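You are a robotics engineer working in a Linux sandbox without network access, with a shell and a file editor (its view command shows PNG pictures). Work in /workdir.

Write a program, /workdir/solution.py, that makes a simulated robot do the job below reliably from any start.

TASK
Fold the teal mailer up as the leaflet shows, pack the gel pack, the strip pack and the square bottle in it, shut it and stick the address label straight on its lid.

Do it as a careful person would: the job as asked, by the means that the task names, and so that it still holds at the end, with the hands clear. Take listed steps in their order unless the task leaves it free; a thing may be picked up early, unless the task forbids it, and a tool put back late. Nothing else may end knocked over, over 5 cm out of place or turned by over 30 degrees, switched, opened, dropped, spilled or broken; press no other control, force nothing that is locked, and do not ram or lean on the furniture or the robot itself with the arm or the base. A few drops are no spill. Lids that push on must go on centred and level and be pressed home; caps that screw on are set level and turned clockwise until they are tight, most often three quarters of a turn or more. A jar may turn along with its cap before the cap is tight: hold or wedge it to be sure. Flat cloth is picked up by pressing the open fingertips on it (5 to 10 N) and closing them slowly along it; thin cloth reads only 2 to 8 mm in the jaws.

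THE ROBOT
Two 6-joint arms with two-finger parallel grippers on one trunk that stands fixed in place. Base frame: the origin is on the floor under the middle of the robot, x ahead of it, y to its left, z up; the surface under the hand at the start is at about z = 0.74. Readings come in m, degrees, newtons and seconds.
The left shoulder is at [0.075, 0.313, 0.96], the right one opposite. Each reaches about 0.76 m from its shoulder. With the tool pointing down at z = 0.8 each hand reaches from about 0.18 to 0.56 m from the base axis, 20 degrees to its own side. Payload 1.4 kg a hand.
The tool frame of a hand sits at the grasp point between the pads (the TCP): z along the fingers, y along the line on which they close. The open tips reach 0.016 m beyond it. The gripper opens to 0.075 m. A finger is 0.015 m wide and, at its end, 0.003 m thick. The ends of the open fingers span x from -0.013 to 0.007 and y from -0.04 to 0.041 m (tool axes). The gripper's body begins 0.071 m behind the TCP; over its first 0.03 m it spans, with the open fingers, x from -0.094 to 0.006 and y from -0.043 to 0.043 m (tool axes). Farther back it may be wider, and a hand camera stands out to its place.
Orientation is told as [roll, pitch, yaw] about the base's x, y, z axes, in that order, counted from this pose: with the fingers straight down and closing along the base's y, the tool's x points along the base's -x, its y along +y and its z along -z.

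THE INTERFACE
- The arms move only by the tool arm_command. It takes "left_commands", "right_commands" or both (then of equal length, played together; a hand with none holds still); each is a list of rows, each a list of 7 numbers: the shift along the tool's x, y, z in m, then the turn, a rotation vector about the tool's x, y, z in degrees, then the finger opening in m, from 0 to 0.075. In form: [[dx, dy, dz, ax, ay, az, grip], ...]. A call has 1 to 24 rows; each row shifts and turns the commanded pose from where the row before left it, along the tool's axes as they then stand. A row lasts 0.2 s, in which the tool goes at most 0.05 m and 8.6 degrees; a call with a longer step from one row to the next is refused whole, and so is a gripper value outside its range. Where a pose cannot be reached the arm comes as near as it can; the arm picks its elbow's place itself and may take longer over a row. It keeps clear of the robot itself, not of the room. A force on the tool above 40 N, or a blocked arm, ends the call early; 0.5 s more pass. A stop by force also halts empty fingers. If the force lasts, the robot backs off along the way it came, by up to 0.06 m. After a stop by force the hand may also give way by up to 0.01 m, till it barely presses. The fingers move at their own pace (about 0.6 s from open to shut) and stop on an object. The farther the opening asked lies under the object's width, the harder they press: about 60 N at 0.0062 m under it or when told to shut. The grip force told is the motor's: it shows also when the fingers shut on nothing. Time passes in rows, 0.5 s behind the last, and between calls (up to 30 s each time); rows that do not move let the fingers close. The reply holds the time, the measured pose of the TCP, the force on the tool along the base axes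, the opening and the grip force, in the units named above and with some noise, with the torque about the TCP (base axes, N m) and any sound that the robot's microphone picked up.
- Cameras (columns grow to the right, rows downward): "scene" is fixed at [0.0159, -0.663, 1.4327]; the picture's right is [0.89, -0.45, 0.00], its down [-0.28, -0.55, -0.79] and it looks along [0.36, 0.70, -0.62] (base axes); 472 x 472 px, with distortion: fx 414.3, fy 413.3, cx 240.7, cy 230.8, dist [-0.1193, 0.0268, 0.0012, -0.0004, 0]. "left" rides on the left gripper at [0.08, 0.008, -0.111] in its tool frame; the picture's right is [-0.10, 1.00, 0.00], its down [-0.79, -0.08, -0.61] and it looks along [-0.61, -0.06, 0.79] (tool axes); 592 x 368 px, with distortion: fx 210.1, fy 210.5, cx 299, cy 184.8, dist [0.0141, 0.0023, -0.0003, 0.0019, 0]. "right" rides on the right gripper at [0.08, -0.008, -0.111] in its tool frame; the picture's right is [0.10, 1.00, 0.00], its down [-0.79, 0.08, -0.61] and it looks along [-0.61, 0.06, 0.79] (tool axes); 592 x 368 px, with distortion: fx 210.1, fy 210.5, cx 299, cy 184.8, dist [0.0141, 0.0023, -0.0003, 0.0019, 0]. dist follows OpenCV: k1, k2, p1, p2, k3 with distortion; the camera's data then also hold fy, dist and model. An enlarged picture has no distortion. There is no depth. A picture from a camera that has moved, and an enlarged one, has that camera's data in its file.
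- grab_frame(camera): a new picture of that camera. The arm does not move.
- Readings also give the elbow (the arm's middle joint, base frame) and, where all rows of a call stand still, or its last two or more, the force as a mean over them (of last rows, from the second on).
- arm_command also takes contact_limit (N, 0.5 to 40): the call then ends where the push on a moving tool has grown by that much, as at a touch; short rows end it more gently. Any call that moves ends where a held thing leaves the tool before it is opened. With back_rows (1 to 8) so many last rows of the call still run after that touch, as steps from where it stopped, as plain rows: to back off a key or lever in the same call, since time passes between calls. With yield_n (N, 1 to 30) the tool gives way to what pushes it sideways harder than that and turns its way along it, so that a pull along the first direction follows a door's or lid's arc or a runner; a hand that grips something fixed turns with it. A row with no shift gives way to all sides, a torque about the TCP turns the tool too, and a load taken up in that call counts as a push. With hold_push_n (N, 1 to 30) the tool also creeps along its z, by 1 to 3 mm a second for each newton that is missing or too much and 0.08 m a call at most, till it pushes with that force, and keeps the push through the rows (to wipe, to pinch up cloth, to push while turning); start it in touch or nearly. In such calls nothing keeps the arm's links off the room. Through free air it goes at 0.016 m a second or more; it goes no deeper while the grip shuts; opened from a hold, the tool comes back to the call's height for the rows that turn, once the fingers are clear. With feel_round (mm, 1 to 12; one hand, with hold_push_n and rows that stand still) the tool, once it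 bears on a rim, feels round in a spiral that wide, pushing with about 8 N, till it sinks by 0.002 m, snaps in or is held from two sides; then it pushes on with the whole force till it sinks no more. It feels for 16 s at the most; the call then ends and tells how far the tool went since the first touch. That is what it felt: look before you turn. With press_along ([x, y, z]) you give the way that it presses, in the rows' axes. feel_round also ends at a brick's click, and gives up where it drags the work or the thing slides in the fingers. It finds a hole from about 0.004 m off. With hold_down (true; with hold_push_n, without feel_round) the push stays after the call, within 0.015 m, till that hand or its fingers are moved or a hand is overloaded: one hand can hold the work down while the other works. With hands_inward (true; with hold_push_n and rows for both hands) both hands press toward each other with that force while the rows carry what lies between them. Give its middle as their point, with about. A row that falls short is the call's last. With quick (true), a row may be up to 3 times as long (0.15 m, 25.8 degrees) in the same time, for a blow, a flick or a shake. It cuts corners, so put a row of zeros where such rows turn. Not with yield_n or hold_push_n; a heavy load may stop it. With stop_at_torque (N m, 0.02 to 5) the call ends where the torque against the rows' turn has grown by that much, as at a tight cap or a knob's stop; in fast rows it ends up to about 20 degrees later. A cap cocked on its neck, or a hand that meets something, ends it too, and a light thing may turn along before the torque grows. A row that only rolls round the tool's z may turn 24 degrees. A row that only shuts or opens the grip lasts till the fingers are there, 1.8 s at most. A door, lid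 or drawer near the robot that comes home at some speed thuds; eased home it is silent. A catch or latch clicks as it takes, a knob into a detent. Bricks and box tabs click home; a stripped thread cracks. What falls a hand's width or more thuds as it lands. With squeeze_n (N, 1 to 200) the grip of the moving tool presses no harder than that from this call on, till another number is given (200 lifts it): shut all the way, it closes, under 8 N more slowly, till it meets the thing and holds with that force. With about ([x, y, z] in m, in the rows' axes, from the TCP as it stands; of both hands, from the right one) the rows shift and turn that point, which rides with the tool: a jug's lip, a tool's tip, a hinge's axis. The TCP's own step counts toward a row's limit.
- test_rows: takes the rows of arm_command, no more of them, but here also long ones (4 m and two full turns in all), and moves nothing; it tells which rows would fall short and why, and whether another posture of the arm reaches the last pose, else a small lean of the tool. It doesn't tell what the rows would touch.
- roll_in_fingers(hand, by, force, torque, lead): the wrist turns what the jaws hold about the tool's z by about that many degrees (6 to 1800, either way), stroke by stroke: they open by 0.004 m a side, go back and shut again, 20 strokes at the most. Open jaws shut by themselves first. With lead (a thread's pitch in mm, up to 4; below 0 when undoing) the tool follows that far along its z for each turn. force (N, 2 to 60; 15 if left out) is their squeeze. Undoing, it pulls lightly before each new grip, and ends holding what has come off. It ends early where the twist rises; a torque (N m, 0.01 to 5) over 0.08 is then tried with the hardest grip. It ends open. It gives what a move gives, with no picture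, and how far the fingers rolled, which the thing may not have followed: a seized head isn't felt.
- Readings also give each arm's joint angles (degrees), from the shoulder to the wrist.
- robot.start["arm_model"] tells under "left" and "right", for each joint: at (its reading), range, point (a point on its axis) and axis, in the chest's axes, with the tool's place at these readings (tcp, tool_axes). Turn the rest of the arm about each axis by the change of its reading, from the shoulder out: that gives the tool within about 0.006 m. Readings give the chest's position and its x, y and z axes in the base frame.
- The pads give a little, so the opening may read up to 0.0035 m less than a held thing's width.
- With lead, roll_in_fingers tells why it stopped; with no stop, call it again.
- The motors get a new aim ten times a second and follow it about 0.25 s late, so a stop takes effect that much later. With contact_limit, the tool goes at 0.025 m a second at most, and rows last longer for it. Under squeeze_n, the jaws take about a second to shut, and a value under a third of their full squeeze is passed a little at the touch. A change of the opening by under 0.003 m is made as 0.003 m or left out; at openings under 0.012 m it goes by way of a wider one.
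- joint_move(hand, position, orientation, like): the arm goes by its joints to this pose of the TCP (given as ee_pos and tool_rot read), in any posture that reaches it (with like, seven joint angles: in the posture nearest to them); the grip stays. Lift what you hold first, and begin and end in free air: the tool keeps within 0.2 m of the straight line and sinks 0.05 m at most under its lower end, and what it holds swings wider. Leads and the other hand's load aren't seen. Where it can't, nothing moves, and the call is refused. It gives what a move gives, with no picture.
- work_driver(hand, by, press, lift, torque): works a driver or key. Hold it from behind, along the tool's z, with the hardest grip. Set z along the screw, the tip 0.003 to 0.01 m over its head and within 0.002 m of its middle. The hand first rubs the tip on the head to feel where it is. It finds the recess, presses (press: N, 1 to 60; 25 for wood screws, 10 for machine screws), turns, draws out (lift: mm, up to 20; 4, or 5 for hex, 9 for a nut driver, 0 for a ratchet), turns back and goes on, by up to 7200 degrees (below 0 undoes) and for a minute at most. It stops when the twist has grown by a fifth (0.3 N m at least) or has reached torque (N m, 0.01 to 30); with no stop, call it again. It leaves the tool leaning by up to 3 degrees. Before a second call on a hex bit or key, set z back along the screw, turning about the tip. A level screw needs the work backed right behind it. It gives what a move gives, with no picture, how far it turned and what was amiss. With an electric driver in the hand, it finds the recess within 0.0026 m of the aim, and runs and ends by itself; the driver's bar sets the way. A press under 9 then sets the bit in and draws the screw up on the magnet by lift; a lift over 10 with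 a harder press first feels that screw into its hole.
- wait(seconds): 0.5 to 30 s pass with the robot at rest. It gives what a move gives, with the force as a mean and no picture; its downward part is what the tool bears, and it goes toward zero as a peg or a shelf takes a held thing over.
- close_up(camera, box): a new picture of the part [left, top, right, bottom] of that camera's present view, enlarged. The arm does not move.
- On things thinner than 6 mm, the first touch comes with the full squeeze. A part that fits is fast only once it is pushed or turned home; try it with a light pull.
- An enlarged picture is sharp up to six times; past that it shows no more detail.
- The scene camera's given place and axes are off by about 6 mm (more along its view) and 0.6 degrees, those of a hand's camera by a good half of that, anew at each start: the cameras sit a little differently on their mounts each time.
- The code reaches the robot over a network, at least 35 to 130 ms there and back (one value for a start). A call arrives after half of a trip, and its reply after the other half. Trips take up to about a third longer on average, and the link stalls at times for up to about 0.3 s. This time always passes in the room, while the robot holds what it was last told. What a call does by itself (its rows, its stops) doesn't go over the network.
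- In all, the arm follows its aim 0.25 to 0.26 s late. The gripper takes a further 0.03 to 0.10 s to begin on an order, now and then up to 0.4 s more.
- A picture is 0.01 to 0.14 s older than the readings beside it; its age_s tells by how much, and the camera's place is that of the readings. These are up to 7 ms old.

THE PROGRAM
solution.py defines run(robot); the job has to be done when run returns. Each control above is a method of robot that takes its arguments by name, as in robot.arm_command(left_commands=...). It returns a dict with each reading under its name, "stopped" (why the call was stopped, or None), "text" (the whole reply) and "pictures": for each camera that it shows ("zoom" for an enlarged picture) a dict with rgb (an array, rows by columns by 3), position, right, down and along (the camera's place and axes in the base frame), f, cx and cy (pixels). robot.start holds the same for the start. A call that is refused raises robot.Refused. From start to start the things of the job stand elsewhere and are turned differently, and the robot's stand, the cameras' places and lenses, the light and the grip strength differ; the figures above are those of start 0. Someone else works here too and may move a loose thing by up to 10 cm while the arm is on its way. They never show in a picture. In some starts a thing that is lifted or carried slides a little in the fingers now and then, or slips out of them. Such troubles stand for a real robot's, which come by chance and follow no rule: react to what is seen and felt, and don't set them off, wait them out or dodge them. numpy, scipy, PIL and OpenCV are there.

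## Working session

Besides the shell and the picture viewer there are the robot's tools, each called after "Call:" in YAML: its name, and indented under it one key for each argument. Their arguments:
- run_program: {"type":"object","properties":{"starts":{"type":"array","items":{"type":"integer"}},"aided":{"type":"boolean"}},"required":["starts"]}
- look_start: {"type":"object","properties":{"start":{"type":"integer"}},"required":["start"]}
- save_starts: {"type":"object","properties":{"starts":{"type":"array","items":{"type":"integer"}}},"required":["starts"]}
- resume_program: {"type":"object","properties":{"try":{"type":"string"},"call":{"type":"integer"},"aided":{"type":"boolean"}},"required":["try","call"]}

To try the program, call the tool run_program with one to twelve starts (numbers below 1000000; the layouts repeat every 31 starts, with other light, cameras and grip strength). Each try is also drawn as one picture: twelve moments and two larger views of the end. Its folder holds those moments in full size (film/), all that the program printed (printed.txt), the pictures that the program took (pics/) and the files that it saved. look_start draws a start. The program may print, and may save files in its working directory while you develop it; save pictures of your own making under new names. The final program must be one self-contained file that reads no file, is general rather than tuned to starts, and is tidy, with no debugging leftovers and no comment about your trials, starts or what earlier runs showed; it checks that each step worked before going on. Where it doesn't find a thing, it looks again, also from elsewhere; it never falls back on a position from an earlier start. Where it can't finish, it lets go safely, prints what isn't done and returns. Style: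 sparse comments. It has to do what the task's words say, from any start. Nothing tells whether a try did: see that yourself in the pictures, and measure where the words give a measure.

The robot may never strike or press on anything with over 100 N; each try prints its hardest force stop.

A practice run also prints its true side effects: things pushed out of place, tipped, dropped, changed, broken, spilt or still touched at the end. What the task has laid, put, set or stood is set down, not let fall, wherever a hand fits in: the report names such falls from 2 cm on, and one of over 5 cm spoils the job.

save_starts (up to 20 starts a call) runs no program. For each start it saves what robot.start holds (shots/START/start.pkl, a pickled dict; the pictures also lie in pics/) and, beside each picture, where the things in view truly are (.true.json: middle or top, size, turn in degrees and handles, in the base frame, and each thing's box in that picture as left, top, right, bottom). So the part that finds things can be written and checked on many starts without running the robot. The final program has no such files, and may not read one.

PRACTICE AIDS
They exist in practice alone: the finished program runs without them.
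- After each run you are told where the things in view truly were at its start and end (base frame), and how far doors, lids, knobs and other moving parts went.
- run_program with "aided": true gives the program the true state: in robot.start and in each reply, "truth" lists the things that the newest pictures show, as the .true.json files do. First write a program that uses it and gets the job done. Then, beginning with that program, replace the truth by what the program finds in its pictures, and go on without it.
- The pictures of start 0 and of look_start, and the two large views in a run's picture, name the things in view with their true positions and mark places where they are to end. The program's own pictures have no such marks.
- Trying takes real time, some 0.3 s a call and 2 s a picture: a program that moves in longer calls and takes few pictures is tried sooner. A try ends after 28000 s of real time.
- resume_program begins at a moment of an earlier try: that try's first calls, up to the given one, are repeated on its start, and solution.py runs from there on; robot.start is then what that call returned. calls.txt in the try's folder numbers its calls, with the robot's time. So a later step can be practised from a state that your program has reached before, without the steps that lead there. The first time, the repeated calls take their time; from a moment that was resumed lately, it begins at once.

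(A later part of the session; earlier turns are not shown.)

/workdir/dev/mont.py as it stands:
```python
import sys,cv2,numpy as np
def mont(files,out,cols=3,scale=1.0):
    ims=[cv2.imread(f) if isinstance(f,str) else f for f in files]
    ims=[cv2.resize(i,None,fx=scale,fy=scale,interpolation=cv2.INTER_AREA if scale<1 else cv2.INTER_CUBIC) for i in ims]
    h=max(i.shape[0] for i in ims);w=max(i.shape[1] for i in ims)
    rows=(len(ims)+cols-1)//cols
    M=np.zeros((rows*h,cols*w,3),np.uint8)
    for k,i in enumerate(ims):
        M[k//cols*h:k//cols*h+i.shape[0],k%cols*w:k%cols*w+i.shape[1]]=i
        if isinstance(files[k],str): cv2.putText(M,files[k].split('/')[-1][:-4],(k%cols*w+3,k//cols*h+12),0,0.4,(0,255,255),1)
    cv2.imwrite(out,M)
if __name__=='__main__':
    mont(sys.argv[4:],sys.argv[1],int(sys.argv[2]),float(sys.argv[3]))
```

```bash
cd /workdir && cat src/d_things.py && cat src/e_job.py
```

```text
# ---------------------------------------------------------------- seeing the other things

GEL, STRIPS, BOTTLE, LABEL = 'gel pack', 'strip pack', 'square bottle', 'address label'
SIZES = {GEL: vec(90, 48, 17), STRIPS: vec(85, 36, 17), BOTTLE: vec(85, 30, 30), LABEL: vec(92, 92, 0)}
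FEEDER_TOP = 75.0
FEEDER = block((-60, 60), (-22, 96), (-FEEDER_TOP, 0))
# What fills a thing's outline, and a colour that covers at least this share of a part of it.
LOOKS = {GEL: ('thing', 'blue', block((-45, 45), (-24, 24), (0,)), 0.35),
         STRIPS: ('thing', 'yellow', block((-42, 42), (-18, 18), (0,)), 0.12),
         BOTTLE: ('thing', 'blue', block((26, 42), (-10, 10), (0,)), 0.5),
         LABEL: ('white', 'dark', block((-50, 50), (54, 90), (0,)), 0.8)}
CAP = np.array([(x, 12.5 * cos(a), 15 + 12.5 * sin(a)) for x in (29, 42.5) for a in range(0, 360, 45)])


def corners_of(name, margin=0):
    x, y, z = SIZES[name]
    return block((-x / 2 - margin, x / 2 + margin), (-y / 2 - margin, y / 2 + margin), (0, z))


def shape_of(name):
    """The corners of a thing's top and of all of it."""
    if name != BOTTLE:
        return corners_of(name)[1::2], corners_of(name)
    return np.vstack([block((-41, 18), (-13, 13), (30,)), CAP]), np.vstack([block((-42.5, 20), (-15, 15), (0, 30)), CAP])


def morph(mask, operation, size):
    return cv2.morphologyEx(mask.astype('u1'), operation, cv2.getStructuringElement(cv2.MORPH_ELLIPSE, (size, size))) > 0


def climb(score, count, steps=(4, 2, 1, 0.4)):
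    """Offsets that raise the score as far as ever smaller steps can."""
    x = np.zeros(count)
    best = score(x)
    for step in steps:
        for _ in range(12):
            value, tried = max(((score(x + d), x + d) for d in np.vstack([np.eye(count), -np.eye(count)]) * step),
                               key=lambda pair: pair[0])
            if value <= best:
                break
            best, x = value, tried
    return x


class Finder:
    """Finds things by their colours, which are judged against the table's."""

    def __init__(self, sight):
        self.sight, self.tints, self.free = sight, {}, np.ones(GRID.shape[:2], bool)

    def sort_pixels(self, shot):
        shot.T = self.sight.camera_of(shot, self.sight.x)
        shot.masked = self.sight.hand_mask(shot, 9)
        rgb = cv2.blur(shot.rgb, (3, 3)) + 6
        uv = np.mgrid[4:rgb.shape[1]:8, 4:rgb.shape[0]:8].reshape(2, -1).T
        (x, y, _), (r, g, b) = shot.on_level(uv, TABLE).T, rgb[uv[:, 1], uv[:, 0]].T
        bare = (shot.rays(uv)[:, 2] < 0) & (abs(x - 500) < 150) & (abs(y) < 550) & (r > 1.1 * b) & (b > 0.55 * r) & (g > 80)
        if bare.sum() > 150 or shot.camera not in self.tints and bare.any():
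            self.tints[shot.camera] = np.median(np.c_[r, g, b][bare], 0)
        r, g, b = cv2.split(np.log(rgb / self.tints.get(shot.camera, (190, 175, 150))).astype('f4'))
        glaring = (rgb[..., 2] > 240) & (b > 0.1)
        table = (abs(b - r) < 0.11) & (abs(b - g) < 0.11) & (g > -0.8) & ~glaring
        teal = (g - r > 0.45) & (b - g < 0.38)
        shot.kinds = {'table': morph(table, cv2.MORPH_OPEN, 5),
                      'thing': morph(morph(~(table | teal), cv2.MORPH_CLOSE, 3), cv2.MORPH_OPEN, 5),
                      'blue': (b - g > 0.38) & (b - r > 0.55), 'yellow': g - b > 0.2, 'dark': (g < -0.7) & ~teal,
                      'white': morph(morph(((b - r > 0.11) | glaring) & (g - r < 0.3) & (g > -0.3), cv2.MORPH_OPEN, 3),
                                     cv2.MORPH_CLOSE, 9)}
        shot.kinds.update({'not card': ~teal, 'not card or blue': ~teal & (b - r < 0.4)})

    def from_above(self, shots, height, *kinds):
        """For each kind of pixel, how much of it the pictures show at the cells of a level."""
        sums, total = np.zeros((len(kinds), *GRID.shape[:2]), 'f4'), 1e-12
        for shot in shots:
            uv, ray = shot.project(GRID + Z * height), shot.T[:3, 3] - GRID - Z * height
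            weight = shot.within(uv) * (1 - sample(shot.masked, uv)) * ray[..., 2] ** 2 / (ray ** 2).sum(2) ** 2
            sums += [weight * sample(shot.kinds[kind].astype('f4'), uv) for kind in kinds]
            total = total + weight
        return sums / total

    def search(self, name, shots, allowed, known):
        """How well the thing shows at its best place among the allowed cells, and that place."""
        filling, colour, part, share = LOOKS[name]
        low = FEEDER_TOP if name == LABEL else 0
        filled, coloured = self.from_above(shots, low + 0.7 * SIZES[name][2], filling, colour)
        if name != LABEL:
            filled *= self.free
        for other, place in known.items():
            if other != name:
                near = (abs(apply(inv(place), GRID)[..., :2]) < SIZES[other][:2] / 2 + 2).all(2)
                filled[near] = coloured[near] = 0

        def scores(yaw):
            inner, outer = ([corners_of(name, margin)] for margin in (6, 14))
            rim = stencil(outer, yaw)
            hole = stencil(inner, yaw)
            rim -= np.pad(hole, (len(rim) - len(hole)) // 2)
            return (allowed * mean_under(filled, stencil([corners_of(name, -3)], yaw)) * (1 - mean_under(filled, rim))
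                    * np.minimum(1, mean_under(coloured, stencil([part], yaw)) / share))

        score, place = best_place(scores, 10)
        return score, shifted(place, Z * low)

    def cover(self, shots, values, points):
        """The sum of the values within the outline of these points, over all pictures."""
        total = 0
        for shot, value in zip(shots, values):
            mask, uv = np.zeros(value.shape, 'u1'), np.clip(shot.project(points), -2000, 2000)
            cv2.fillConvexPoly(mask, cv2.convexHull((uv * 16).astype('i4')), 1, shift=4)
            total += cv2.mean(value, mask)[0] * cv2.countNonZero(mask)
        return total

    def over_free_table(self, shot):
        """1 where a pixel has the free part of the table behind it, 0 where it may show other people's things."""
        height, width = shot.light.shape
        uv = np.dstack(np.meshgrid(np.arange(1.5, width, 4), np.arange(1.5, height, 4)))
        cells = (shot.on_level(uv, TABLE) - GRID[0, 0])[:, 1::-1].reshape(uv.shape) / CELL
        return cv2.resize(sample(self.free.astype('f4'), cells), (width, height))

    def refine(self, name, shots, place, free=(0, 1, 5), kind=None):
        """Moves the thing's outlines onto its pixels, by these of its shifts and turns."""
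        values = [(2 * shot.kinds[kind or LOOKS[name][0]] - 1) * (1 - shot.masked) for shot in shots]
        on_table = name != LABEL and not kind
        if on_table:
            values = [np.minimum(value, self.over_free_table(shot)) for shot, value in zip(shots, values)]
        parts = [(values, points) for points in shape_of(name)]
        if on_table and name == BOTTLE:
            parts.append(([2 * shot.kinds['blue'] * (1 - shot.masked) for shot in shots], CAP))

        def moved(offsets):
            x = np.zeros(6)
            x[list(free)] = offsets
            return place @ pose(x[:3], turn(x[3:]))

        def score(offsets):
            return sum(self.cover(shots, values, apply(moved(offsets), points)) for values, points in parts)

        place = moved(climb(score, len(free)))
        if name == LABEL:
            values = [(2 * (shot.kinds['dark'] | shot.kinds['white']) - 1) * (1 - shot.masked) for shot in shots]
            turned = [place @ flat(0, 0, 90 * k, 0) for k in range(4)]
            return max(turned, key=lambda T: self.cover(shots, values, apply(T, FEEDER)))
        return place

    def bare_table(self, shots):
        return morph(np.any([self.from_above([shot], 0, 'table')[0] > 0.9 for shot in shots], 0), cv2.MORPH_OPEN, 5)

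    def free_table(self, bare):
        """The x of the table's near edge, and points along the other borders of its free part."""
        starts = GRID[(bare & (GRID[..., 0] > 160)).argmax(0), 0, 0]
        edge = np.median(starts[abs(abs(GRID[0, :, 1]) - 400) < 130])
        card = apply(self.sight.place, np.vstack(list(POINTS.values())))
        covered = np.zeros(bare.shape, bool)
        covered[tuple(((card - GRID[0, 0])[:, :2] / CELL).astype(int).T)] = True
        _, parts = cv2.connectedComponents(morph(bare | covered, cv2.MORPH_CLOSE, 21).astype('u1'))
        free = parts == np.bincount(parts[covered]).argmax()
        self.free = morph(free, cv2.MORPH_DILATE, 5)
        return edge, GRID[morph(free, cv2.MORPH_DILATE, 3) & ~free & (GRID[..., 0] > edge + 30)][::3]

    def clutter(self, covered, known):
        """Points round what covers these cells apart from the known points; it no longer counts as free table."""
        apart = cKDTree(known[:, :2]).query(GRID[..., :2], distance_upper_bound=30)[0] > 25
        covered = morph(covered & apart, cv2.MORPH_OPEN, 7)
        self.free &= ~covered
        rim = GRID[covered & ~morph(covered, cv2.MORPH_ERODE, 3)][::2]
        return np.vstack([NOTHING] + [rim + Z * height for height in (0, 20, 40)])


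# ---------------------------------------------------------------- planning moves

ASIDES = 0, 110, -110


def hand(p, yaw, lean=0.0, toward=None):
    """Fingertips at p, the sloping side of the fingers toward yaw, the tips leaning toward a bearing."""
    toward = yaw if toward is None else toward
    return pose(p, turn(vec(sin(toward), -cos(toward), 0) * lean) @ turn(Z * yaw) @ DOWN)


def sided(s, T):
    """A hand's pose in the mailer's frame, mirrored where s is -1."""
    return np.diag([s, 1, 1, 1]) @ T @ np.diag([1, s, 1, 1])


def backed(T, d):
    return T @ pose((0, 0, -d))


def in_reach(arm, T, room=6):
    """The pose, drawn toward the shoulder or else turned as far as the arm needs."""
    inward = unit((vec(60, 300 * arm.side, 0) - T[:3, 3]) * (1, 1, 0))
    for d in range(0, 200, 8):
        if arm.room(shifted(T, inward * d)) > room:
            return shifted(T, inward * d)
    for _ in range(4):
        T = pose(T[:3, 3], forward(arm.side, np.clip(inverse(arm.side, T)[0], LOW + 2, HIGH - 2)))
    return T


def joint_line(arm, A, B):
    a, b = inverse(arm.side, A)[0], inverse(arm.side, B)[0]
    n = int(max(np.linalg.norm(A[:3, 3] - B[:3, 3]) / 28, abs(a - b).max() / 12)) + 1
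    swept = [forward(arm.side, a + t * (b - a)) for t in np.arange(1, n) / n]
    straight = [pose(p, T) for p, T in zip(np.linspace(A[:3, 3], B[:3, 3], n + 1)[1:], swept)]
    return (straight if all(arm.room(T) > 1 for T in straight) else swept) + [B]


class Mover:
    # The room wanted: to joint limits, the table, the trunk, things from casing and fingers, and the other arm.
    ROOM = vec(6, 12, 20, 12, 5, 20)
    edge = 0.0

    def __init__(self, robot):
        self.robot = robot
        self.body = Body(robot)
        self.left, self.right = self.body.left, self.body.right
        self.sight = Sight(robot, self.body)
        self.finder = Finder(self.sight)
        self.places, self.things, self.cards = {}, {}, {}

    def other(self, arm):
        return self.left if arm is self.right else self.right

    def go(self, arm, *path, **options):
        return self.body.move({arm: list(path)}, **options)

    def rest_pose(self, arm):
        return hand((300, 290 * arm.side, 940), -45 * arm.side, 25)

    def way(self, v, s=1):
        return self.sight.place[:3, :3] @ (vec(*v) * (s, 1, 1))

    def card(self, changes):
        """Points on each panel after these changes to the folds and the place."""
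        folds = {**self.sight.folds, **changes}
        place = folds.pop('place', self.sight.place)
        key = tuple(folds.values())
        if key not in self.cards:
            if len(self.cards) > 300:
                self.cards.clear()
            self.cards[key] = {name: apply(T, POINTS[name]) for name, T in frames(folds).items()}
        return {name: apply(place, points) for name, points in self.cards[key].items()}

    def obstacles(self, changes):
        return {name: p[p[:, 2] > TABLE + 8] for name, p in {**self.card(changes), **self.things}.items()}

    def crowding(self, changes):
        """How far the mailer would fall short of room to the things, the trunk and the table's edge."""
        card = np.vstack(list(self.card(changes).values()))[::3]
        gaps = [cKDTree(points).query(card, distance_upper_bound=60)[0].min() for points in self.things.values()]
        gaps += [card[:, 0].min() - 150, apply(changes['place'], block((-70, 70), (-54, 54), (0,)))[:, 0].min() - self.edge + 15]
        return np.maximum(0, 1 - np.array(gaps) / 25)

    def postures(self, arm, aim=None):
        """Where the arm is and, if it pushes, where it is commanded to be."""
        aim = aim or Aim(arm.goal, arm.grip, arm.push)
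        poses = [aim.T] + ([bent(arm.side, aim.T, aim.push)] if np.linalg.norm(aim.push) > 3 else [])
        return [Posture(arm.side, T, aim.grip) for T in poses]

    def room(self, scenes):
        """The room of each hand in each scene (arm -> aim); an arm that is left out stays where it is."""
        present, found = {arm: self.postures(arm) for arm in (self.left, self.right)}, []
        for scene in scenes:
            placed = {**present, **{arm: self.postures(arm, aim) for arm, aim in scene.items()}}
            apart = min(a.gap(b) for a in placed[self.left] for b in placed[self.right])
            parts = self.obstacles({k: v for aim in scene.values() for k, v in aim.folds.items()})
            for arm, aim in scene.items():
                me = placed[arm][0]
                firm, soft = (np.vstack([NOTHING] + [p for name, p in parts.items() if (name in aim.touch) == touched])
                              for touched in (False, True))
                casing, finger = hand_gaps(aim.T, aim.grip, NOTHING if aim.holds_on else firm)
                casing = min(casing, hand_gaps(aim.T, aim.grip, NOTHING if aim.holds_on else soft)[0])
                found.append((min(arm.room(p.T) for p in placed[arm]), me.table_gap(),
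                              min(p.trunk_gap() for p in placed[arm]),
                              min(casing, me.link_gap(firm), me.link_gap(soft)), finger, apart))
        return np.array(found)

    def wants(self, scenes):
        """How far the scenes fall short of the room wanted."""
        flips = 0
        for arm in (self.left, self.right):
            joints = [inverse(arm.side, scene[arm].T)[0][5] for scene in scenes if arm in scene]
            flips += (abs(np.diff(joints)) > 170).sum()
        moved = [self.crowding(aim.folds) for scene in scenes for aim in scene.values() if 'place' in aim.folds]
        return np.r_[np.ravel(moved), np.maximum(0, 1 - self.room(scenes) / self.ROOM).ravel(), 10.0 * flips]

    def plan(self, make, usual, spread, choices=((),), brush=12, strict=True):
        """Values near the usual ones, after one of the choices, for which the scenes from make have room."""
        def cost(choice, values):
            return np.square(self.wants(make(*choice, *values))).sum()

        found = []
        for choice in sorted(choices, key=lambda choice: cost(choice, usual)):
            values = search(lambda values: self.wants(make(*choice, *values)), usual, spread)
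            found.append((cost(choice, values), (*choice, *values)))
            if found[-1][0] < 0.3:
                break
        best = min(found)[1]
        least = self.room(make(*best)).min(0)
        log('plan', make.__name__, np.round(best), least.round(), min(found)[0], why(self, make(*best)))
        if strict and (least < (0, -2, -5, -brush, -brush, -8)).any():
            raise NoRoom('the hands have no room')
        return best

    def plan_scenes(self, make, *ranges):
        return make(*self.plan(make, *ranges))

    def route(self, arm, T, grip):
        """A clear way from where the hand is to T."""
        A, best = arm.goal, (np.inf, None)
        for rise, out in [(0, 0)] + [(r, o) for o in (0, 70, 150) for r in (30, 70, 120, 180, 240)]:
            tops = [pose((*E[:2, 3], max(E[2, 3], min(A[2, 3], T[2, 3]) + rise)), E) for E in (A, T)]
            tops = [shifted(E, (-out / 3, out * arm.side, 0)) for E in tops] if rise else []
            stops = [A, *tops, T]
            aims = [Aim(E, grip) for P, Q in zip(stops, stops[1:]) for E in joint_line(arm, P, Q)]
            cost = (rise + out) / 500 + 3 * np.square(self.wants([{arm: aim} for aim in aims])[:-7]).sum()
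            if cost < best[0]:
                best = cost, aims
            if best[0] < 0.3 + rise / 500:
                break
        if best[0] > 2:
            log('route', arm.name, best[0], self.room([{arm: aim} for aim in best[1]]).min(0).round(), len(best[1]), why(self, [{arm: aim} for aim in best[1]]))
        return best[1]

    def travel(self, arm, aim, *then, **options):
        if arm.strayed:
            self.body.jump(arm, arm.at)
        return self.go(arm, *self.route(arm, aim.T, aim.grip), *then, **options)

    def park(self, arm):
        self.travel(arm, Aim(self.rest_pose(arm), arm.grip), speed=200)

    def overview(self, arms, aside=0):
        """Pictures of the table from above, ending in the rest pose."""
        shots = []
        for x, z, lean in ((300, 1010, 0), (470, 1000, 18), (None, None, None)):
            self.body.move({arm: [Aim(hand((x, (300 + aside) * arm.side, z), 0, lean) if x else self.rest_pose(arm), 0)]
                            for arm in arms}, speed=200, rest=1)
            shots += [self.sight.shoot(arm.name) for arm in arms]
        return shots

    def note_thing(self, name, place):
        self.places[name] = place
        if name == LABEL:
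            self.things[name] = solid(place @ pose((0, 25, -FEEDER_TOP / 2)), (120, 143, FEEDER_TOP), 15)
        else:
            self.things[name] = solid(place @ pose(Z * SIZES[name][2] / 2), SIZES[name])

    def find(self, name, shots, near=None):
        """Looks for a thing in the pictures: on its side of the table, or at a place and then round about it."""
        x, y, _ = np.moveaxis(GRID, 2, 0)
        table = (x > self.edge) & (x < 820) & (abs(y) < 600)
        if near is None:
            areas = [((y < -100) if name == LABEL else (y > -50), 0.45)]
        else:
            areas = [(np.hypot(x - near[0, 3], y - near[1, 3]) < reach, least) for reach, least in ((22, 0.7), (150, 0.45))]
        for area, least in areas:
            score, place = self.finder.search(name, shots, table & area, self.places)
            if score > least:
                fitted = self.finder.refine(name, shots, place)
                if np.linalg.norm((fitted - place)[:3, 3]) < 22:
                    self.note_thing(name, fitted)
                    log('find', name, score, off(name, fitted))
                    return True
        log('missed', name, score)
        return False

    def seek(self, name):
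        """Looks for a thing all over its side of the table, from one place after another."""
        arm = self.right if name == LABEL else self.left
        self.park(arm)
        for aside in ASIDES:
            shots = self.overview([arm], aside)
            for shot in shots:
                self.finder.sort_pixels(shot)
            keep_shots(self, 'lost', shots)
            if self.find(name, shots):
                return
        raise Failure(f'the {name} is not to be seen')

    def find_blank(self):
        """Finds the flat mailer; returns the pictures taken for it."""
        for aside in ASIDES:
            shots = self.overview((self.left, self.right), aside) + [self.sight.shoot('scene')]
            if self.sight.find_blank(shots[-3:] if aside == 0 else shots) > 0.3:
                shares = [self.sight.fit([shot], (24, 18, 12, 8, 5, 3, 3)) for shot in shots[::-1][:3]]
                log('fit', np.array(shares) * 100)
                if max(shares) > 0.4:
                    return shots
        raise Failure('the mailer is not to be seen')

    def survey(self):
        shots = self.find_blank()
        for arm in (self.left, self.right):
            self.calibrate(arm)
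        for shot in shots:
            self.finder.sort_pixels(shot)
        keep_shots(self, 'survey', shots)
        self.map_table(shots)

    def map_table(self, shots):
        bare, (x, y, _) = self.finder.bare_table(shots), np.moveaxis(GRID, 2, 0)
        self.edge, border = self.finder.free_table(bare)
        far = border[(border[:, 0] > self.edge + 300) & (abs(border[:, 1]) < 450)]
        self.things.update(border=border, leaflet=np.vstack([far + (0.3 * z, 0, z) for z in range(15, 200, 25)]))
        log('edge', self.edge, len(far))
        for name in SIZES:
            if not self.find(name, [shot for shot in shots if shot.camera == ('right' if name == LABEL else 'left')]):
                self.seek(name)
        known = np.vstack([*self.card({}).values(), *(self.things[name] for name in SIZES)])
        self.things['clutter'] = self.finder.clutter(~bare & (x > self.edge + 20) & (x < 750) & (y > 300), known)

    def calibrate(self, arm):
        centre, s, tips = apply(self.sight.place, (0, 40, 0)), arm.side, False
        ahead = bearing(centre - (60, 300 * s, 0))
        for back, height, yaw, lean, toward in ((60, 110, 0, 25, 0), (30, 70, -60, 25, -40), (10, 60, 0, 15, 0),
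                                                (50, 70, 70, 25, 50)):
            p = centre + (-back * cos(ahead), -back * sin(ahead), height)
            self.go(arm, Aim(in_reach(arm, hand(p, ahead + s * yaw, lean, ahead + s * toward)), 0 if tips else 75), rest=1)
            tips = tips or self.sight.see_fingertips(arm)
            self.sight.fit([self.sight.shoot(arm.name)], (14, 10, 6, 4, 3))
        self.go(arm, Aim(self.rest_pose(arm), 0))
```

```bash
cd /workdir && cat src/h_pack.py; ls runs/151_start1041 runs/151_start1041/pics | head -60
```

```text
# ---------------------------------------------------------------- the things to pack

# Where each lies in the mailer, how the hand leans as it sets it down, and how far before that place it comes down.
SLOTS = {GEL: (flat(-21, -5, 0, 3), -4, 0), STRIPS: (flat(-24, -5, 0, 20), -4, 0), BOTTLE: (flat(50, 12, 90, 3), 43, 10)}
# A kind of pixel, and the least share of its top that a packed thing shows it on; the front wall hides much of the bottle.
PACKED = {GEL: ('blue', 0.2), STRIPS: ('not card or blue', 0.6), BOTTLE: ('not card', 0.05)}
CLEAR_FROM = 335
# With the elbow's angle under this, the hand swings on for a while after a move.
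STRETCHED = 55


def grasp(name, place, flip, lean):
    """The fingertips across a thing that lies at this place."""
    height = SIZES[name][2]
    tip = max(6, height - 13)
    return place @ hand((cos(flip) * (height - tip) / 2 * np.tan(np.radians(lean)), 0, tip), flip, lean)


class Packer(Closer):
    carried = None

    def pick_aims(self, name, place, *stance):
        T, wide = grasp(name, place, *stance), min(75, SIZES[name][1] + 30)
        return [Aim(in_reach(self.left, backed(T, 75)), wide), Aim(T, wide, touch=(name,)),
                Aim(shifted(T, Z * 38), SIZES[name][1], touch=(name,))]

    def holds(self, name):
        return -3.5 < self.left.width - SIZES[name][1] < 3

    def glance(self, arm):
        if inverse(arm.side, arm.read)[0][2] < STRETCHED:
            self.body.note(self.robot.wait(seconds=2))
        shot = self.sight.shoot(arm.name)
        self.finder.sort_pixels(shot)
        return shot

    def spot(self, name):
        """Looks again from where the left hand is; tells whether the thing still lies where it was."""
        arm, old = self.left, self.places[name]
        if not self.find(name, [self.glance(arm)], old):
            self.seek(name)
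            return False
        change = inv(old) @ self.places[name]
        if abs(bearing(change[:, 0])) > 90:
            self.note_thing(name, self.places[name] @ flat(0, 0, 180, 0))
        return np.linalg.norm(change[:2, 3]) < 20 and abs(wrap(bearing(change[:, 0]), 180)) < 15

    def pick(self, name, flip, lean):
        arm = self.left
        views = [backed(grasp(name, self.places[name], flip, less), 75) for less in np.linspace(min(lean, 5), lean, 8)]
        view = next((T for T in views if arm.room(T) > 6), in_reach(arm, views[-1]))
        self.travel(arm, Aim(view, min(75, SIZES[name][1] + 30)), rest=1)
        if not self.spot(name):
            return False
        above, there, lifted = self.pick_aims(name, self.places[name], flip, lean)
        if min(arm.room(there.T), arm.room(lifted.T)) < 3:
            return False
        self.go(arm, above, Aim(backed(there.T, 35), there.grip))
        self.go(arm, there, speed=90, rest=1)
        self.go(arm, Aim(there.T, 0), rest=8, squeeze_n=10)
        if arm.width > SIZES[name][1] + 1:
            self.go(arm, Aim(there.T, 0), rest=5)
        log('picked', name, arm.width, state(self, arm))
        self.in_hand = inv(arm.at) @ self.places[name]
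        if self.holds(name):
            self.go(arm, Aim(lifted.T, 0), speed=80)
        if not self.holds(name):
            self.go(arm, Aim(arm.goal, there.grip), above, squeeze_n=200)
            return False
        del self.things[name]
        self.carried = name, flip, lean
        return True

    def lower(self, name, T, *way):
        """Lowers the held thing till it rests; tells whether it has got down to its place."""
        arm = self.left
        self.go(arm, *(way or [shifted(T, Z * 10)]), speed=70, rest=1)
        if not self.holds(name):
            return False
        self.go(arm, Aim(T, 0, -Z * 1.5), speed=25, rest=1)
        log('down', name, state(self, arm))
        return arm.at[2, 3] < T[2, 3] + 9

    def release(self, name, place, T, play):
        arm = self.left
        self.go(arm, Aim(T, SIZES[name][1] + play), rest=3, squeeze_n=200)
        self.carried = None
        self.go(arm, backed(T, 30), in_reach(arm, backed(T, 85)), speed=90)
        self.note_thing(name, place)

    def put_back(self, name, *stance):
        """Returns the thing to where it was taken; False if it has left the fingers."""
        arm, (above, there, lifted) = self.left, self.pick_aims(name, self.places[name], *stance)
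        if not self.holds(name):
            self.carried = None
            self.go(arm, Aim(arm.goal, above.grip), squeeze_n=200)
            return False
        self.travel(arm, Aim(lifted.T, 0))
        rests = self.lower(name, there.T)
        self.release(name, self.places[name], there.T, 25)
        return rests

    def handy(self, name, place):
        """Whether a thing that lies here can be taken as it must be held for packing."""
        def free(aim):
            return self.left.room(aim.T) > 5 and Posture(1, aim.T, aim.grip).trunk_gap() > 12

        return (np.hypot(*place[:2, 3] - (60, 300)) < 510
                and any(all(map(free, self.pick_aims(name, place, flip, SLOTS[name][1]))) for flip in (0, 180)))

    def free_spots(self, name, clear_from):
        """Places beside the work, the nearest first."""
        others = cKDTree(np.vstack([points for other, points in self.things.items() if other != name])[:, :2])
        spots, start = [], self.places[name]
        xs, ys = np.arange(max(self.edge + 45, 290), 540, 15), np.arange(clear_from + 35, 560, 15)
        for x, y, yaw in block(xs, ys, range(0, 360, 30)):
            spot = flat(x, y, yaw)
            corners = apply(spot, corners_of(name))
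            if corners[:, 1].min() > clear_from + 15 and corners[:, 0].min() > self.edge + 15 and np.hypot(x - 60, y - 300) < 490:
                gap = others.query(solid(spot, SIZES[name], 25)[:, :2])[0].min()
                cost = np.linalg.norm((spot - start)[:2, 3]) / 5 + abs(wrap(yaw - bearing(start[:, 0]))) / 4
                spots += [(cost + 10 * max(0, 45 - gap) - min(y, 505) / 4, x, y, yaw)] * int(gap > 14)
        spots = (flat(*spot[1:]) for spot in sorted(spots))
        return list(itertools.islice((spot for spot in spots if self.handy(name, spot)), 31))

    def pull_near(self, name):
        """Hooks the shut fingertips behind a thing that lies too far out to be grasped, and draws it nearer."""
        arm = self.left

        def pulling(side, yaw, lean, beyond):
            place = self.places[name]
            out = unit((place[:3, 3] - (60, 300, 0)) * (1, 1, 0))
            across = place[:3, 1] * np.sign(place[:3, 1] @ out)
            T = hand(place[:3, 3] + across * (SIZES[name][1] / 2 + beyond) + Z * 7, bearing(out) + side * yaw, lean, bearing(out))
            drawn = shifted(T, -unit(across + out) * (beyond + 60))
            over = shifted(T, Z * (SIZES[name][2] + 8) - out * 10)
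            return [{arm: aim} for aim in (Aim(in_reach(arm, backed(over, 50)), 0), Aim(over, 0), Aim(T, 0),
                                           Aim(drawn, 0, touch=(name,)), Aim(shifted(drawn, Z * 55 + out * 5), 0, touch=(name,)))]

        try:
            stance = self.plan(pulling, (40, 42, 32), (50, 20, 22), SIGNS[1])
        except NoRoom:
            raise Failure(f'the {name} lies out of reach') from None
        self.travel(arm, pulling(*stance)[0][arm], rest=1)
        if self.spot(name):
            self.go(arm, *[scene[arm] for scene in pulling(*stance)[1:]], speed=70, rest=1)
            self.go(arm, in_reach(arm, backed(arm.goal, 50)), rest=1)
            self.note_thing(name, shifted(self.places[name], unit((vec(60, 300, TABLE) - self.places[name][:3, 3])) * 55))
            self.spot(name)

    def set_aside(self, name, clear_from=CLEAR_FROM):
        """Moves a thing that lies in the way of the folding, or too far out for packing, to a place beside the work."""
        arm = self.left
        for _ in range(9):
            if self.things[name][:, 1].min() > clear_from and self.handy(name, self.places[name]):
                return
            for limit in range(CLEAR_FROM, 250, -25):
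                spots = self.free_spots(name, limit)
                if spots:
                    break
            else:
                break
            clear_from, start = min(clear_from, limit), self.places[name]
            farther = shifted(start, 15 * unit(start[:3, 3] - (60, 300, TABLE)))
            log('spots', name, limit, len(spots))

            def moving(k, flip, lean):
                return [{arm: aim} for place in (farther, start, spots[k]) for aim in self.pick_aims(name, place, flip, lean)]

            try:
                choices = itertools.product({min(k, len(spots) - 1) for k in (0, 3, 10, 30)}, (0, 180))
                k, *stance = self.plan(moving, (10,), (32,), sorted(choices), 4)
            except NoRoom:
                self.pull_near(name)
                continue
            if self.pick(name, *stance):
                _, there, lifted = self.pick_aims(name, spots[k], *stance)
                self.go(arm, *joint_line(arm, arm.goal, lifted.T), speed=120)
                if self.lower(name, there.T):
                    self.release(name, spots[k], there.T, 25)
                    continue
                self.go(arm, lifted.T)
                if not self.put_back(name, *stance):
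                    self.spot(name)
        raise Failure(f'the {name} cannot be moved aside')

    def make_room(self):
        for name in sorted(SLOTS, key=lambda name: np.hypot(*self.places[name][:2, 3] - (60, 400))):
            self.set_aside(name)
        self.park(self.left)

    def slot_aims(self, name, lean, slid=0, **changes):
        place, (slot, _, ahead) = changes.get('place', self.sight.place), SLOTS[name]
        T, width = grasp(name, place @ slot @ pose(-X * slid), 0, lean), SIZES[name][1]
        over, changes = shifted(T, Z * 70 - place[:3, 1] * ahead), {**changes, 'back': 89, 'lid': 0}
        return [Aim(over, width, folds=changes), Aim(T, width, folds=changes, touch=[*SLOTS, *NAMES])]

    def way_in(self, name, lean):
        """Round the left wing and in over the wall, with less lean, which keeps the camera off the trunk."""
        T, y = self.slot_aims(name, 0.7 * lean)[0].T, SLOTS[name][0][1, 3] - 22
        return [pose(apply(self.sight.place, (*point, T[2, 3] - TABLE + abs(lean) / 3)), T)
                for point in ((-265, 50), (-190, y), (-35, y))]

    def slid_in_hand(self, name, flip):
        """How far the held thing lies off its place between the fingers, along its length."""
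        expected = self.left.at @ self.in_hand
        shot = self.glance(self.left)
        keep_shots(self, 'over', [shot])
        seen = self.finder.refine(name, [shot], expected, (0, 4), 'not card or blue' if name == STRIPS else 'not card')
        log('in hand', (inv(expected) @ seen)[:3, 3], rotvec(inv(expected) @ seen))
        return (inv(expected) @ seen)[0, 3] * cos(flip)

    def shows_inside(self, name):
        """Whether a thing that has left the fingers shows in the mailer, at its place or elsewhere."""
        shot, (kind, share) = self.glance(self.left), PACKED[name]
        keep_shots(self, 'inside', [shot])
        top = apply(self.sight.place @ SLOTS[name][0], shape_of(name)[0])
        log('shows', name, self.finder.cover([shot], [shot.kinds[kind] * (1 - shot.masked)], top) / max(1, self.finder.cover([shot], [1 - shot.masked], top)), in_box())
        if self.finder.cover([shot], [(shot.kinds[kind] - share) * (1 - shot.masked)], top) > 0:
            return True
        inside = (abs(apply(inv(self.sight.place), GRID)[..., :2]) < (70, 35)).all(2)
        return self.finder.search(name, [shot], inside, {})[0] > 0.45

    def lies_outside(self, name):
        with suppress(Failure):
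            self.seek(name)
        return (abs((inv(self.sight.place) @ self.places[name])[:2, 3]) > (95, 55)).any()

    def pack(self, name):
        arm, (slot, usual, _) = self.left, SLOTS[name]

        def packing(flip, lean):
            between = Aim(hand((380, 300, 900), 0), 0)
            aims = self.pick_aims(name, self.places[name], flip, lean) + [between] + self.slot_aims(name, lean)
            return [{arm: aim} for aim in aims]

        for _ in range(5):
            self.set_aside(name, -np.inf)
            flip, lean = self.plan(packing, (usual,), (6,), ((0,), (180,)))
            if not self.pick(name, flip, lean):
                continue
            self.look(self.right, moved=6)
            over, way = self.slot_aims(name, lean)[0].T, self.way_in(name, lean)
            self.go(arm, *joint_line(arm, arm.goal, in_reach(arm, shifted(arm.goal, Z * 35))), speed=120)
            self.travel(arm, Aim(way[0], 0), *way[1:], over, speed=120, rest=1)
            self.look(self.right, moved=8)
            slid = self.slid_in_hand(name, flip) if self.holds(name) else np.inf
            done = abs(slid) < 20
            if done:
                over, T = (aim.T for aim in self.slot_aims(name, lean, slid - np.clip(slid, -2, 2)))
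                done = self.lower(name, T, over, shifted(over, -Z * 62), shifted(T, Z * 4))
                if not done:
                    self.go(arm, over)
            if done:
                self.release(name, self.sight.place @ slot, T, 6.5)
            inside = not self.holds(name) and self.shows_inside(name)
            self.go(arm, *[shifted(T, Z * 15) for T in way[::-1]])
            if inside or done and not self.lies_outside(name):
                return self.note_thing(name, self.sight.place @ slot)
            if not done and not self.put_back(name, flip, lean):
                self.spot(name)
        raise Failure(f'the {name} cannot be packed')

    def fill(self):
        def filling(*there):
            away = Aim(self.rest_pose(self.right), 0)
            scenes = [{self.left: self.slot_aims(name, lean, place=flat(*there))[1], self.right: away}
                      for name, (_, lean, _) in SLOTS.items()]
            return scenes + [{self.right: self.holding(flat(*there))}]

        self.set_tray(flat(*self.plan(filling, (max(self.edge + 50, 385), 10, -50), (30, 60, 15))))
        save(self, 'tray')
        for name in SLOTS:
            self.pack(name)
        self.park(self.left)
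        for name in SLOTS:
            del self.things[name]
runs/151_start1041:
calls.txt
film
film.png
pics
printed.txt
solution.py

runs/151_start1041/pics:
000_left.json
000_left.png
000_right.json
000_right.png
000_scene.json
000_scene.png
002_left.json
002_left.png
003_right.json
003_right.png
005_left.json
005_left.png
006_right.json
006_right.png
009_left.json
009_left.png
010_right.json
010_right.png
011_scene.json
011_scene.png
013_zoom.json
013_zoom.png
014_left.json
014_left.png
017_left.json
017_left.png
019_left.json
019_left.png
022_left.json
022_left.png
026_zoom.json
026_zoom.png
027_right.json
027_right.png
029_right.json
029_right.png
032_right.json
032_right.png
034_right.json
034_right.png
040_right.json
040_right.png
042_right.json
042_right.png
045_right.json
045_right.png
047_right.json
047_right.png
050_right.json
050_right.png
052_right.json
```

```bash
cd /workdir && rm -f pics/m.png && P=runs/151_start1041/pics && python3 dev/mont.py pics/m.png 3 0.9 $P/003_right.png $P/006_right.png $P/010_right.png $P/045_right.png $P/047_right.png $P/011_scene.png
```

```text
(no output)
```

View /workdir/pics/m.png

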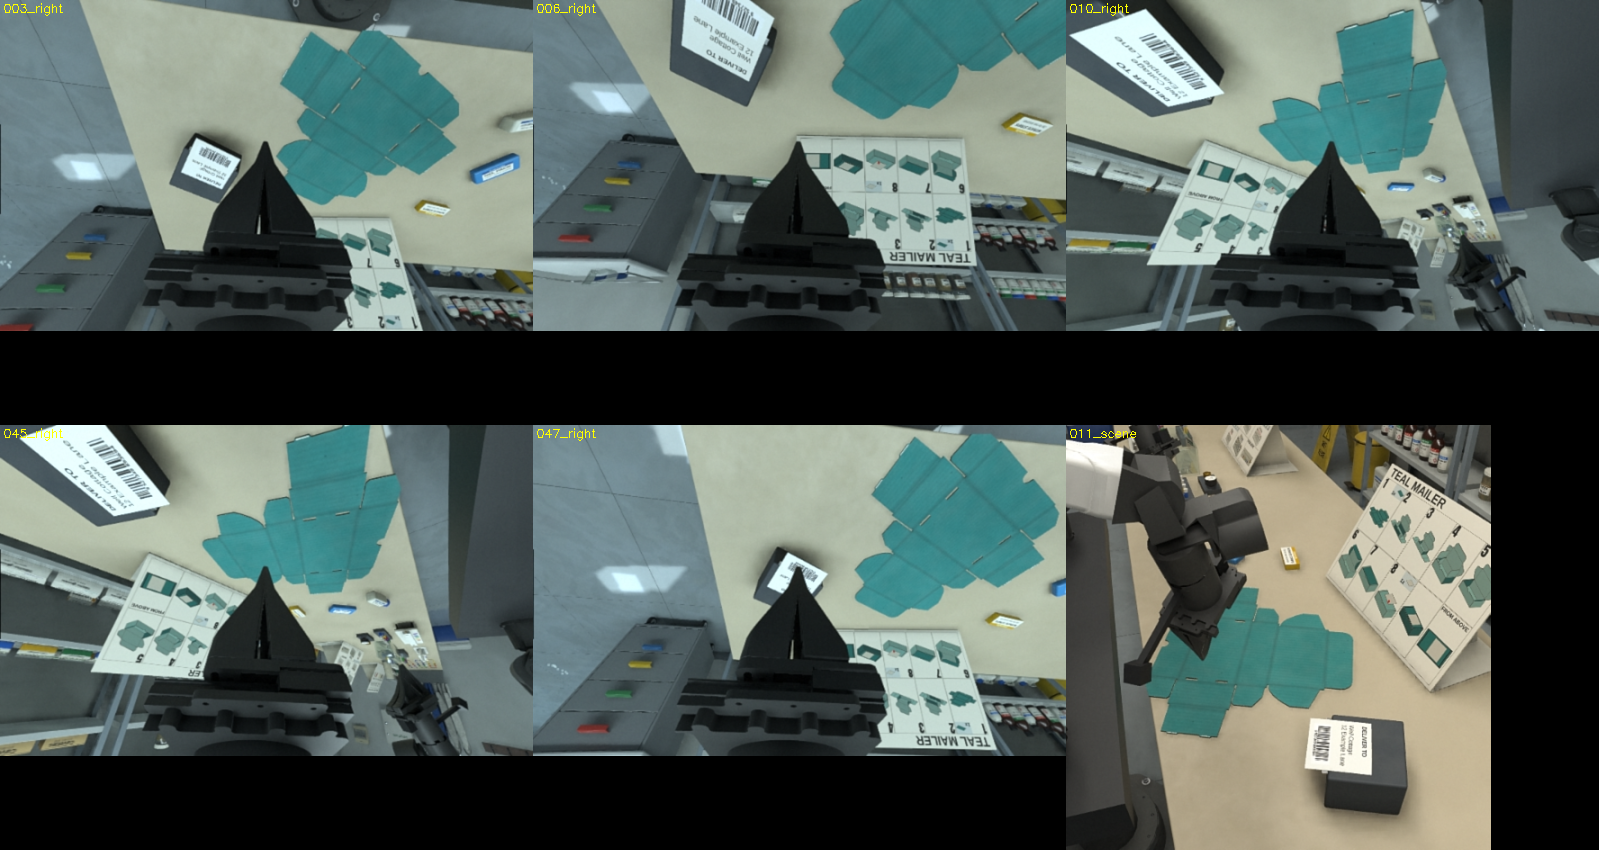

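```bash
cd /workdir && ls runs/151_start1037/pics | grep png | tr '\n' ' '; echo; sed -n 36,101p runs/151_start1037/calls.txt | cut -c1-150
```

```text
000_left.png 000_right.png 000_scene.png 002_left.png 003_right.png 005_left.png 006_right.png 009_left.png 010_right.png 011_scene.png 013_zoom.png 014_left.png 017_left.png 019_left.png 022_left.png 026_zoom.png 027_right.png 029_right.png 032_right.png 034_right.png 039_left.png 055_left.png 069_left.png 072_left.png 075_left.png 079_left.png 082_left.png 085_left.png 088_left.png 091_left.png 094_left.png 097_left.png 100_left.png 103_left.png 106_left.png 109_left.png 112_left.png 115_left.png 118_left.png 
36 52.9 s arm_command
37 57.4 s arm_command
38 58.6 s arm_command
39 59.8 s arm_command
40 61.1 s arm_command
41 62.9 s arm_command
42 66.8 s arm_command
43 69.4 s wait
44 69.5 s grab_frame
45 71.4 s arm_command
46 72.6 s arm_command
47 75.0 s arm_command
48 76.2 s arm_command
49 80.0 s arm_command
50 81.2 s arm_command
51 82.3 s arm_command
52 83.7 s arm_command
53 85.5 s arm_command
54 102.7 s arm_command
55 102.7 s grab_frame
56 121.7 s arm_command
57 121.7 s grab_frame
58 126.9 s arm_command
59 128.0 s arm_command
60 128.1 s grab_frame
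61 144.3 s arm_command
62 144.4 s grab_frame
63 149.3 s arm_command
64 150.4 s arm_command
65 150.5 s grab_frame
66 167.9 s arm_command
67 167.9 s grab_frame
68 172.9 s arm_command
69 174.1 s arm_command
70 174.2 s grab_frame
71 189.9 s arm_command
72 190.0 s grab_frame
73 195.0 s arm_command
74 196.2 s arm_command
75 196.2 s grab_frame
76 213.4 s arm_command
77 213.5 s grab_frame
78 218.4 s arm_command
79 219.6 s arm_command
80 219.7 s grab_frame
81 236.4 s arm_command
82 236.4 s grab_frame
83 241.4 s arm_command
84 242.6 s arm_command
85 242.7 s grab_frame
86 259.8 s arm_command
87 259.8 s grab_frame
88 264.8 s arm_command
89 265.9 s arm_command
90 266.0 s grab_frame
91 282.7 s arm_command
92 282.8 s grab_frame
93 287.8 s arm_command
94 289.0 s arm_command
95 289.0 s grab_frame
96 292.4 s arm_command
97 294.1 s arm_command
98 295.7 s arm_command
99 300.3 s arm_command
100 302.0 s arm_command
101 303.2 s arm_command
```

```bash
cd /workdir && ls runs/151_start1048/pics | grep png | tail -40 | tr '\n' ' '; echo; tail -75 runs/151_start1048/calls.txt | cut -c1-110; grep -n -i "stop" runs/151_start1048/calls.txt | cut -c1-200 | head
```

```text
242_zoom.png 243_right.png 245_zoom.png 246_right.png 250_right.png 291_zoom.png 292_left.png 304_zoom.png 305_left.png 318_zoom.png 319_left.png 324_zoom.png 325_left.png 332_zoom.png 333_left.png 337_left.png 369_zoom.png 370_left.png 376_zoom.png 377_left.png 378_right.png 381_left.png 386_zoom.png 387_right.png 391_zoom.png 392_right.png 395_left.png 401_left.png 405_left.png 410_zoom.png 411_right.png 416_zoom.png 417_right.png 419_left.png 425_left.png 428_left.png 430_left.png 438_left.png 444_left.png 450_left.png 
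343 610.8 s arm_command
344 610.9 s close_up
345 610.9 s grab_frame
346 612.3 s arm_command
347 617.8 s arm_command
348 621.4 s arm_command
349 621.4 s close_up
350 621.6 s grab_frame
351 624.4 s wait
352 624.5 s grab_frame
353 626.7 s arm_command
354 627.7 s arm_command
355 629.1 s arm_command
356 630.9 s arm_command
357 633.5 s wait
358 633.6 s grab_frame
359 636.4 s arm_command
360 641.7 s arm_command
361 644.3 s wait
362 644.4 s grab_frame
363 646.2 s arm_command
364 647.5 s arm_command
365 650.0 s arm_command
366 651.3 s arm_command
367 651.4 s close_up
368 651.5 s grab_frame
369 652.7 s arm_command
370 658.1 s arm_command
371 661.3 s arm_command
372 661.4 s close_up
373 661.5 s grab_frame
374 664.3 s wait
375 664.4 s grab_frame
376 666.6 s arm_command
377 667.6 s arm_command
378 669.0 s arm_command
379 670.8 s arm_command
380 673.4 s wait
381 673.5 s grab_frame
382 676.3 s arm_command
383 681.2 s arm_command
384 681.3 s grab_frame
385 686.8 s arm_command
386 686.9 s grab_frame
387 689.7 s arm_command
388 690.9 s arm_command
389 693.3 s arm_command
390 694.6 s arm_command
391 695.8 s arm_command
392 699.5 s arm_command
393 699.6 s grab_frame
394 702.4 s arm_command
395 703.6 s arm_command
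396 706.5 s arm_command
397 707.9 s arm_command
398 711.6 s arm_command
399 711.7 s grab_frame
400 714.6 s arm_command
401 715.8 s arm_command
402 718.8 s arm_command
403 720.2 s arm_command
404 724.3 s arm_command
405 724.4 s grab_frame
406 727.3 s arm_command
407 728.5 s arm_command
408 731.1 s arm_command
409 732.6 s arm_command
410 734.2 s arm_command
411 735.6 s arm_command
412 737.2 s arm_command
413 738.0 s joint_move
414 740.0 s arm_command
415 741.6 s arm_command
416 742.4 s joint_move
417 743.6 s arm_command
```

```bash
cd /workdir && rm -f pics/m.png && P=runs/151_start1048/pics && Q=runs/151_start1037/pics && python3 dev/mont.py pics/m.png 3 0.9 $P/425_left.png $P/428_left.png $P/430_left.png $P/438_left.png $P/444_left.png $P/450_left.png $Q/069_left.png $Q/072_left.png $Q/075_left.png $Q/079_left.png $Q/085_left.png $Q/118_left.png
```

```text
(no output)
```

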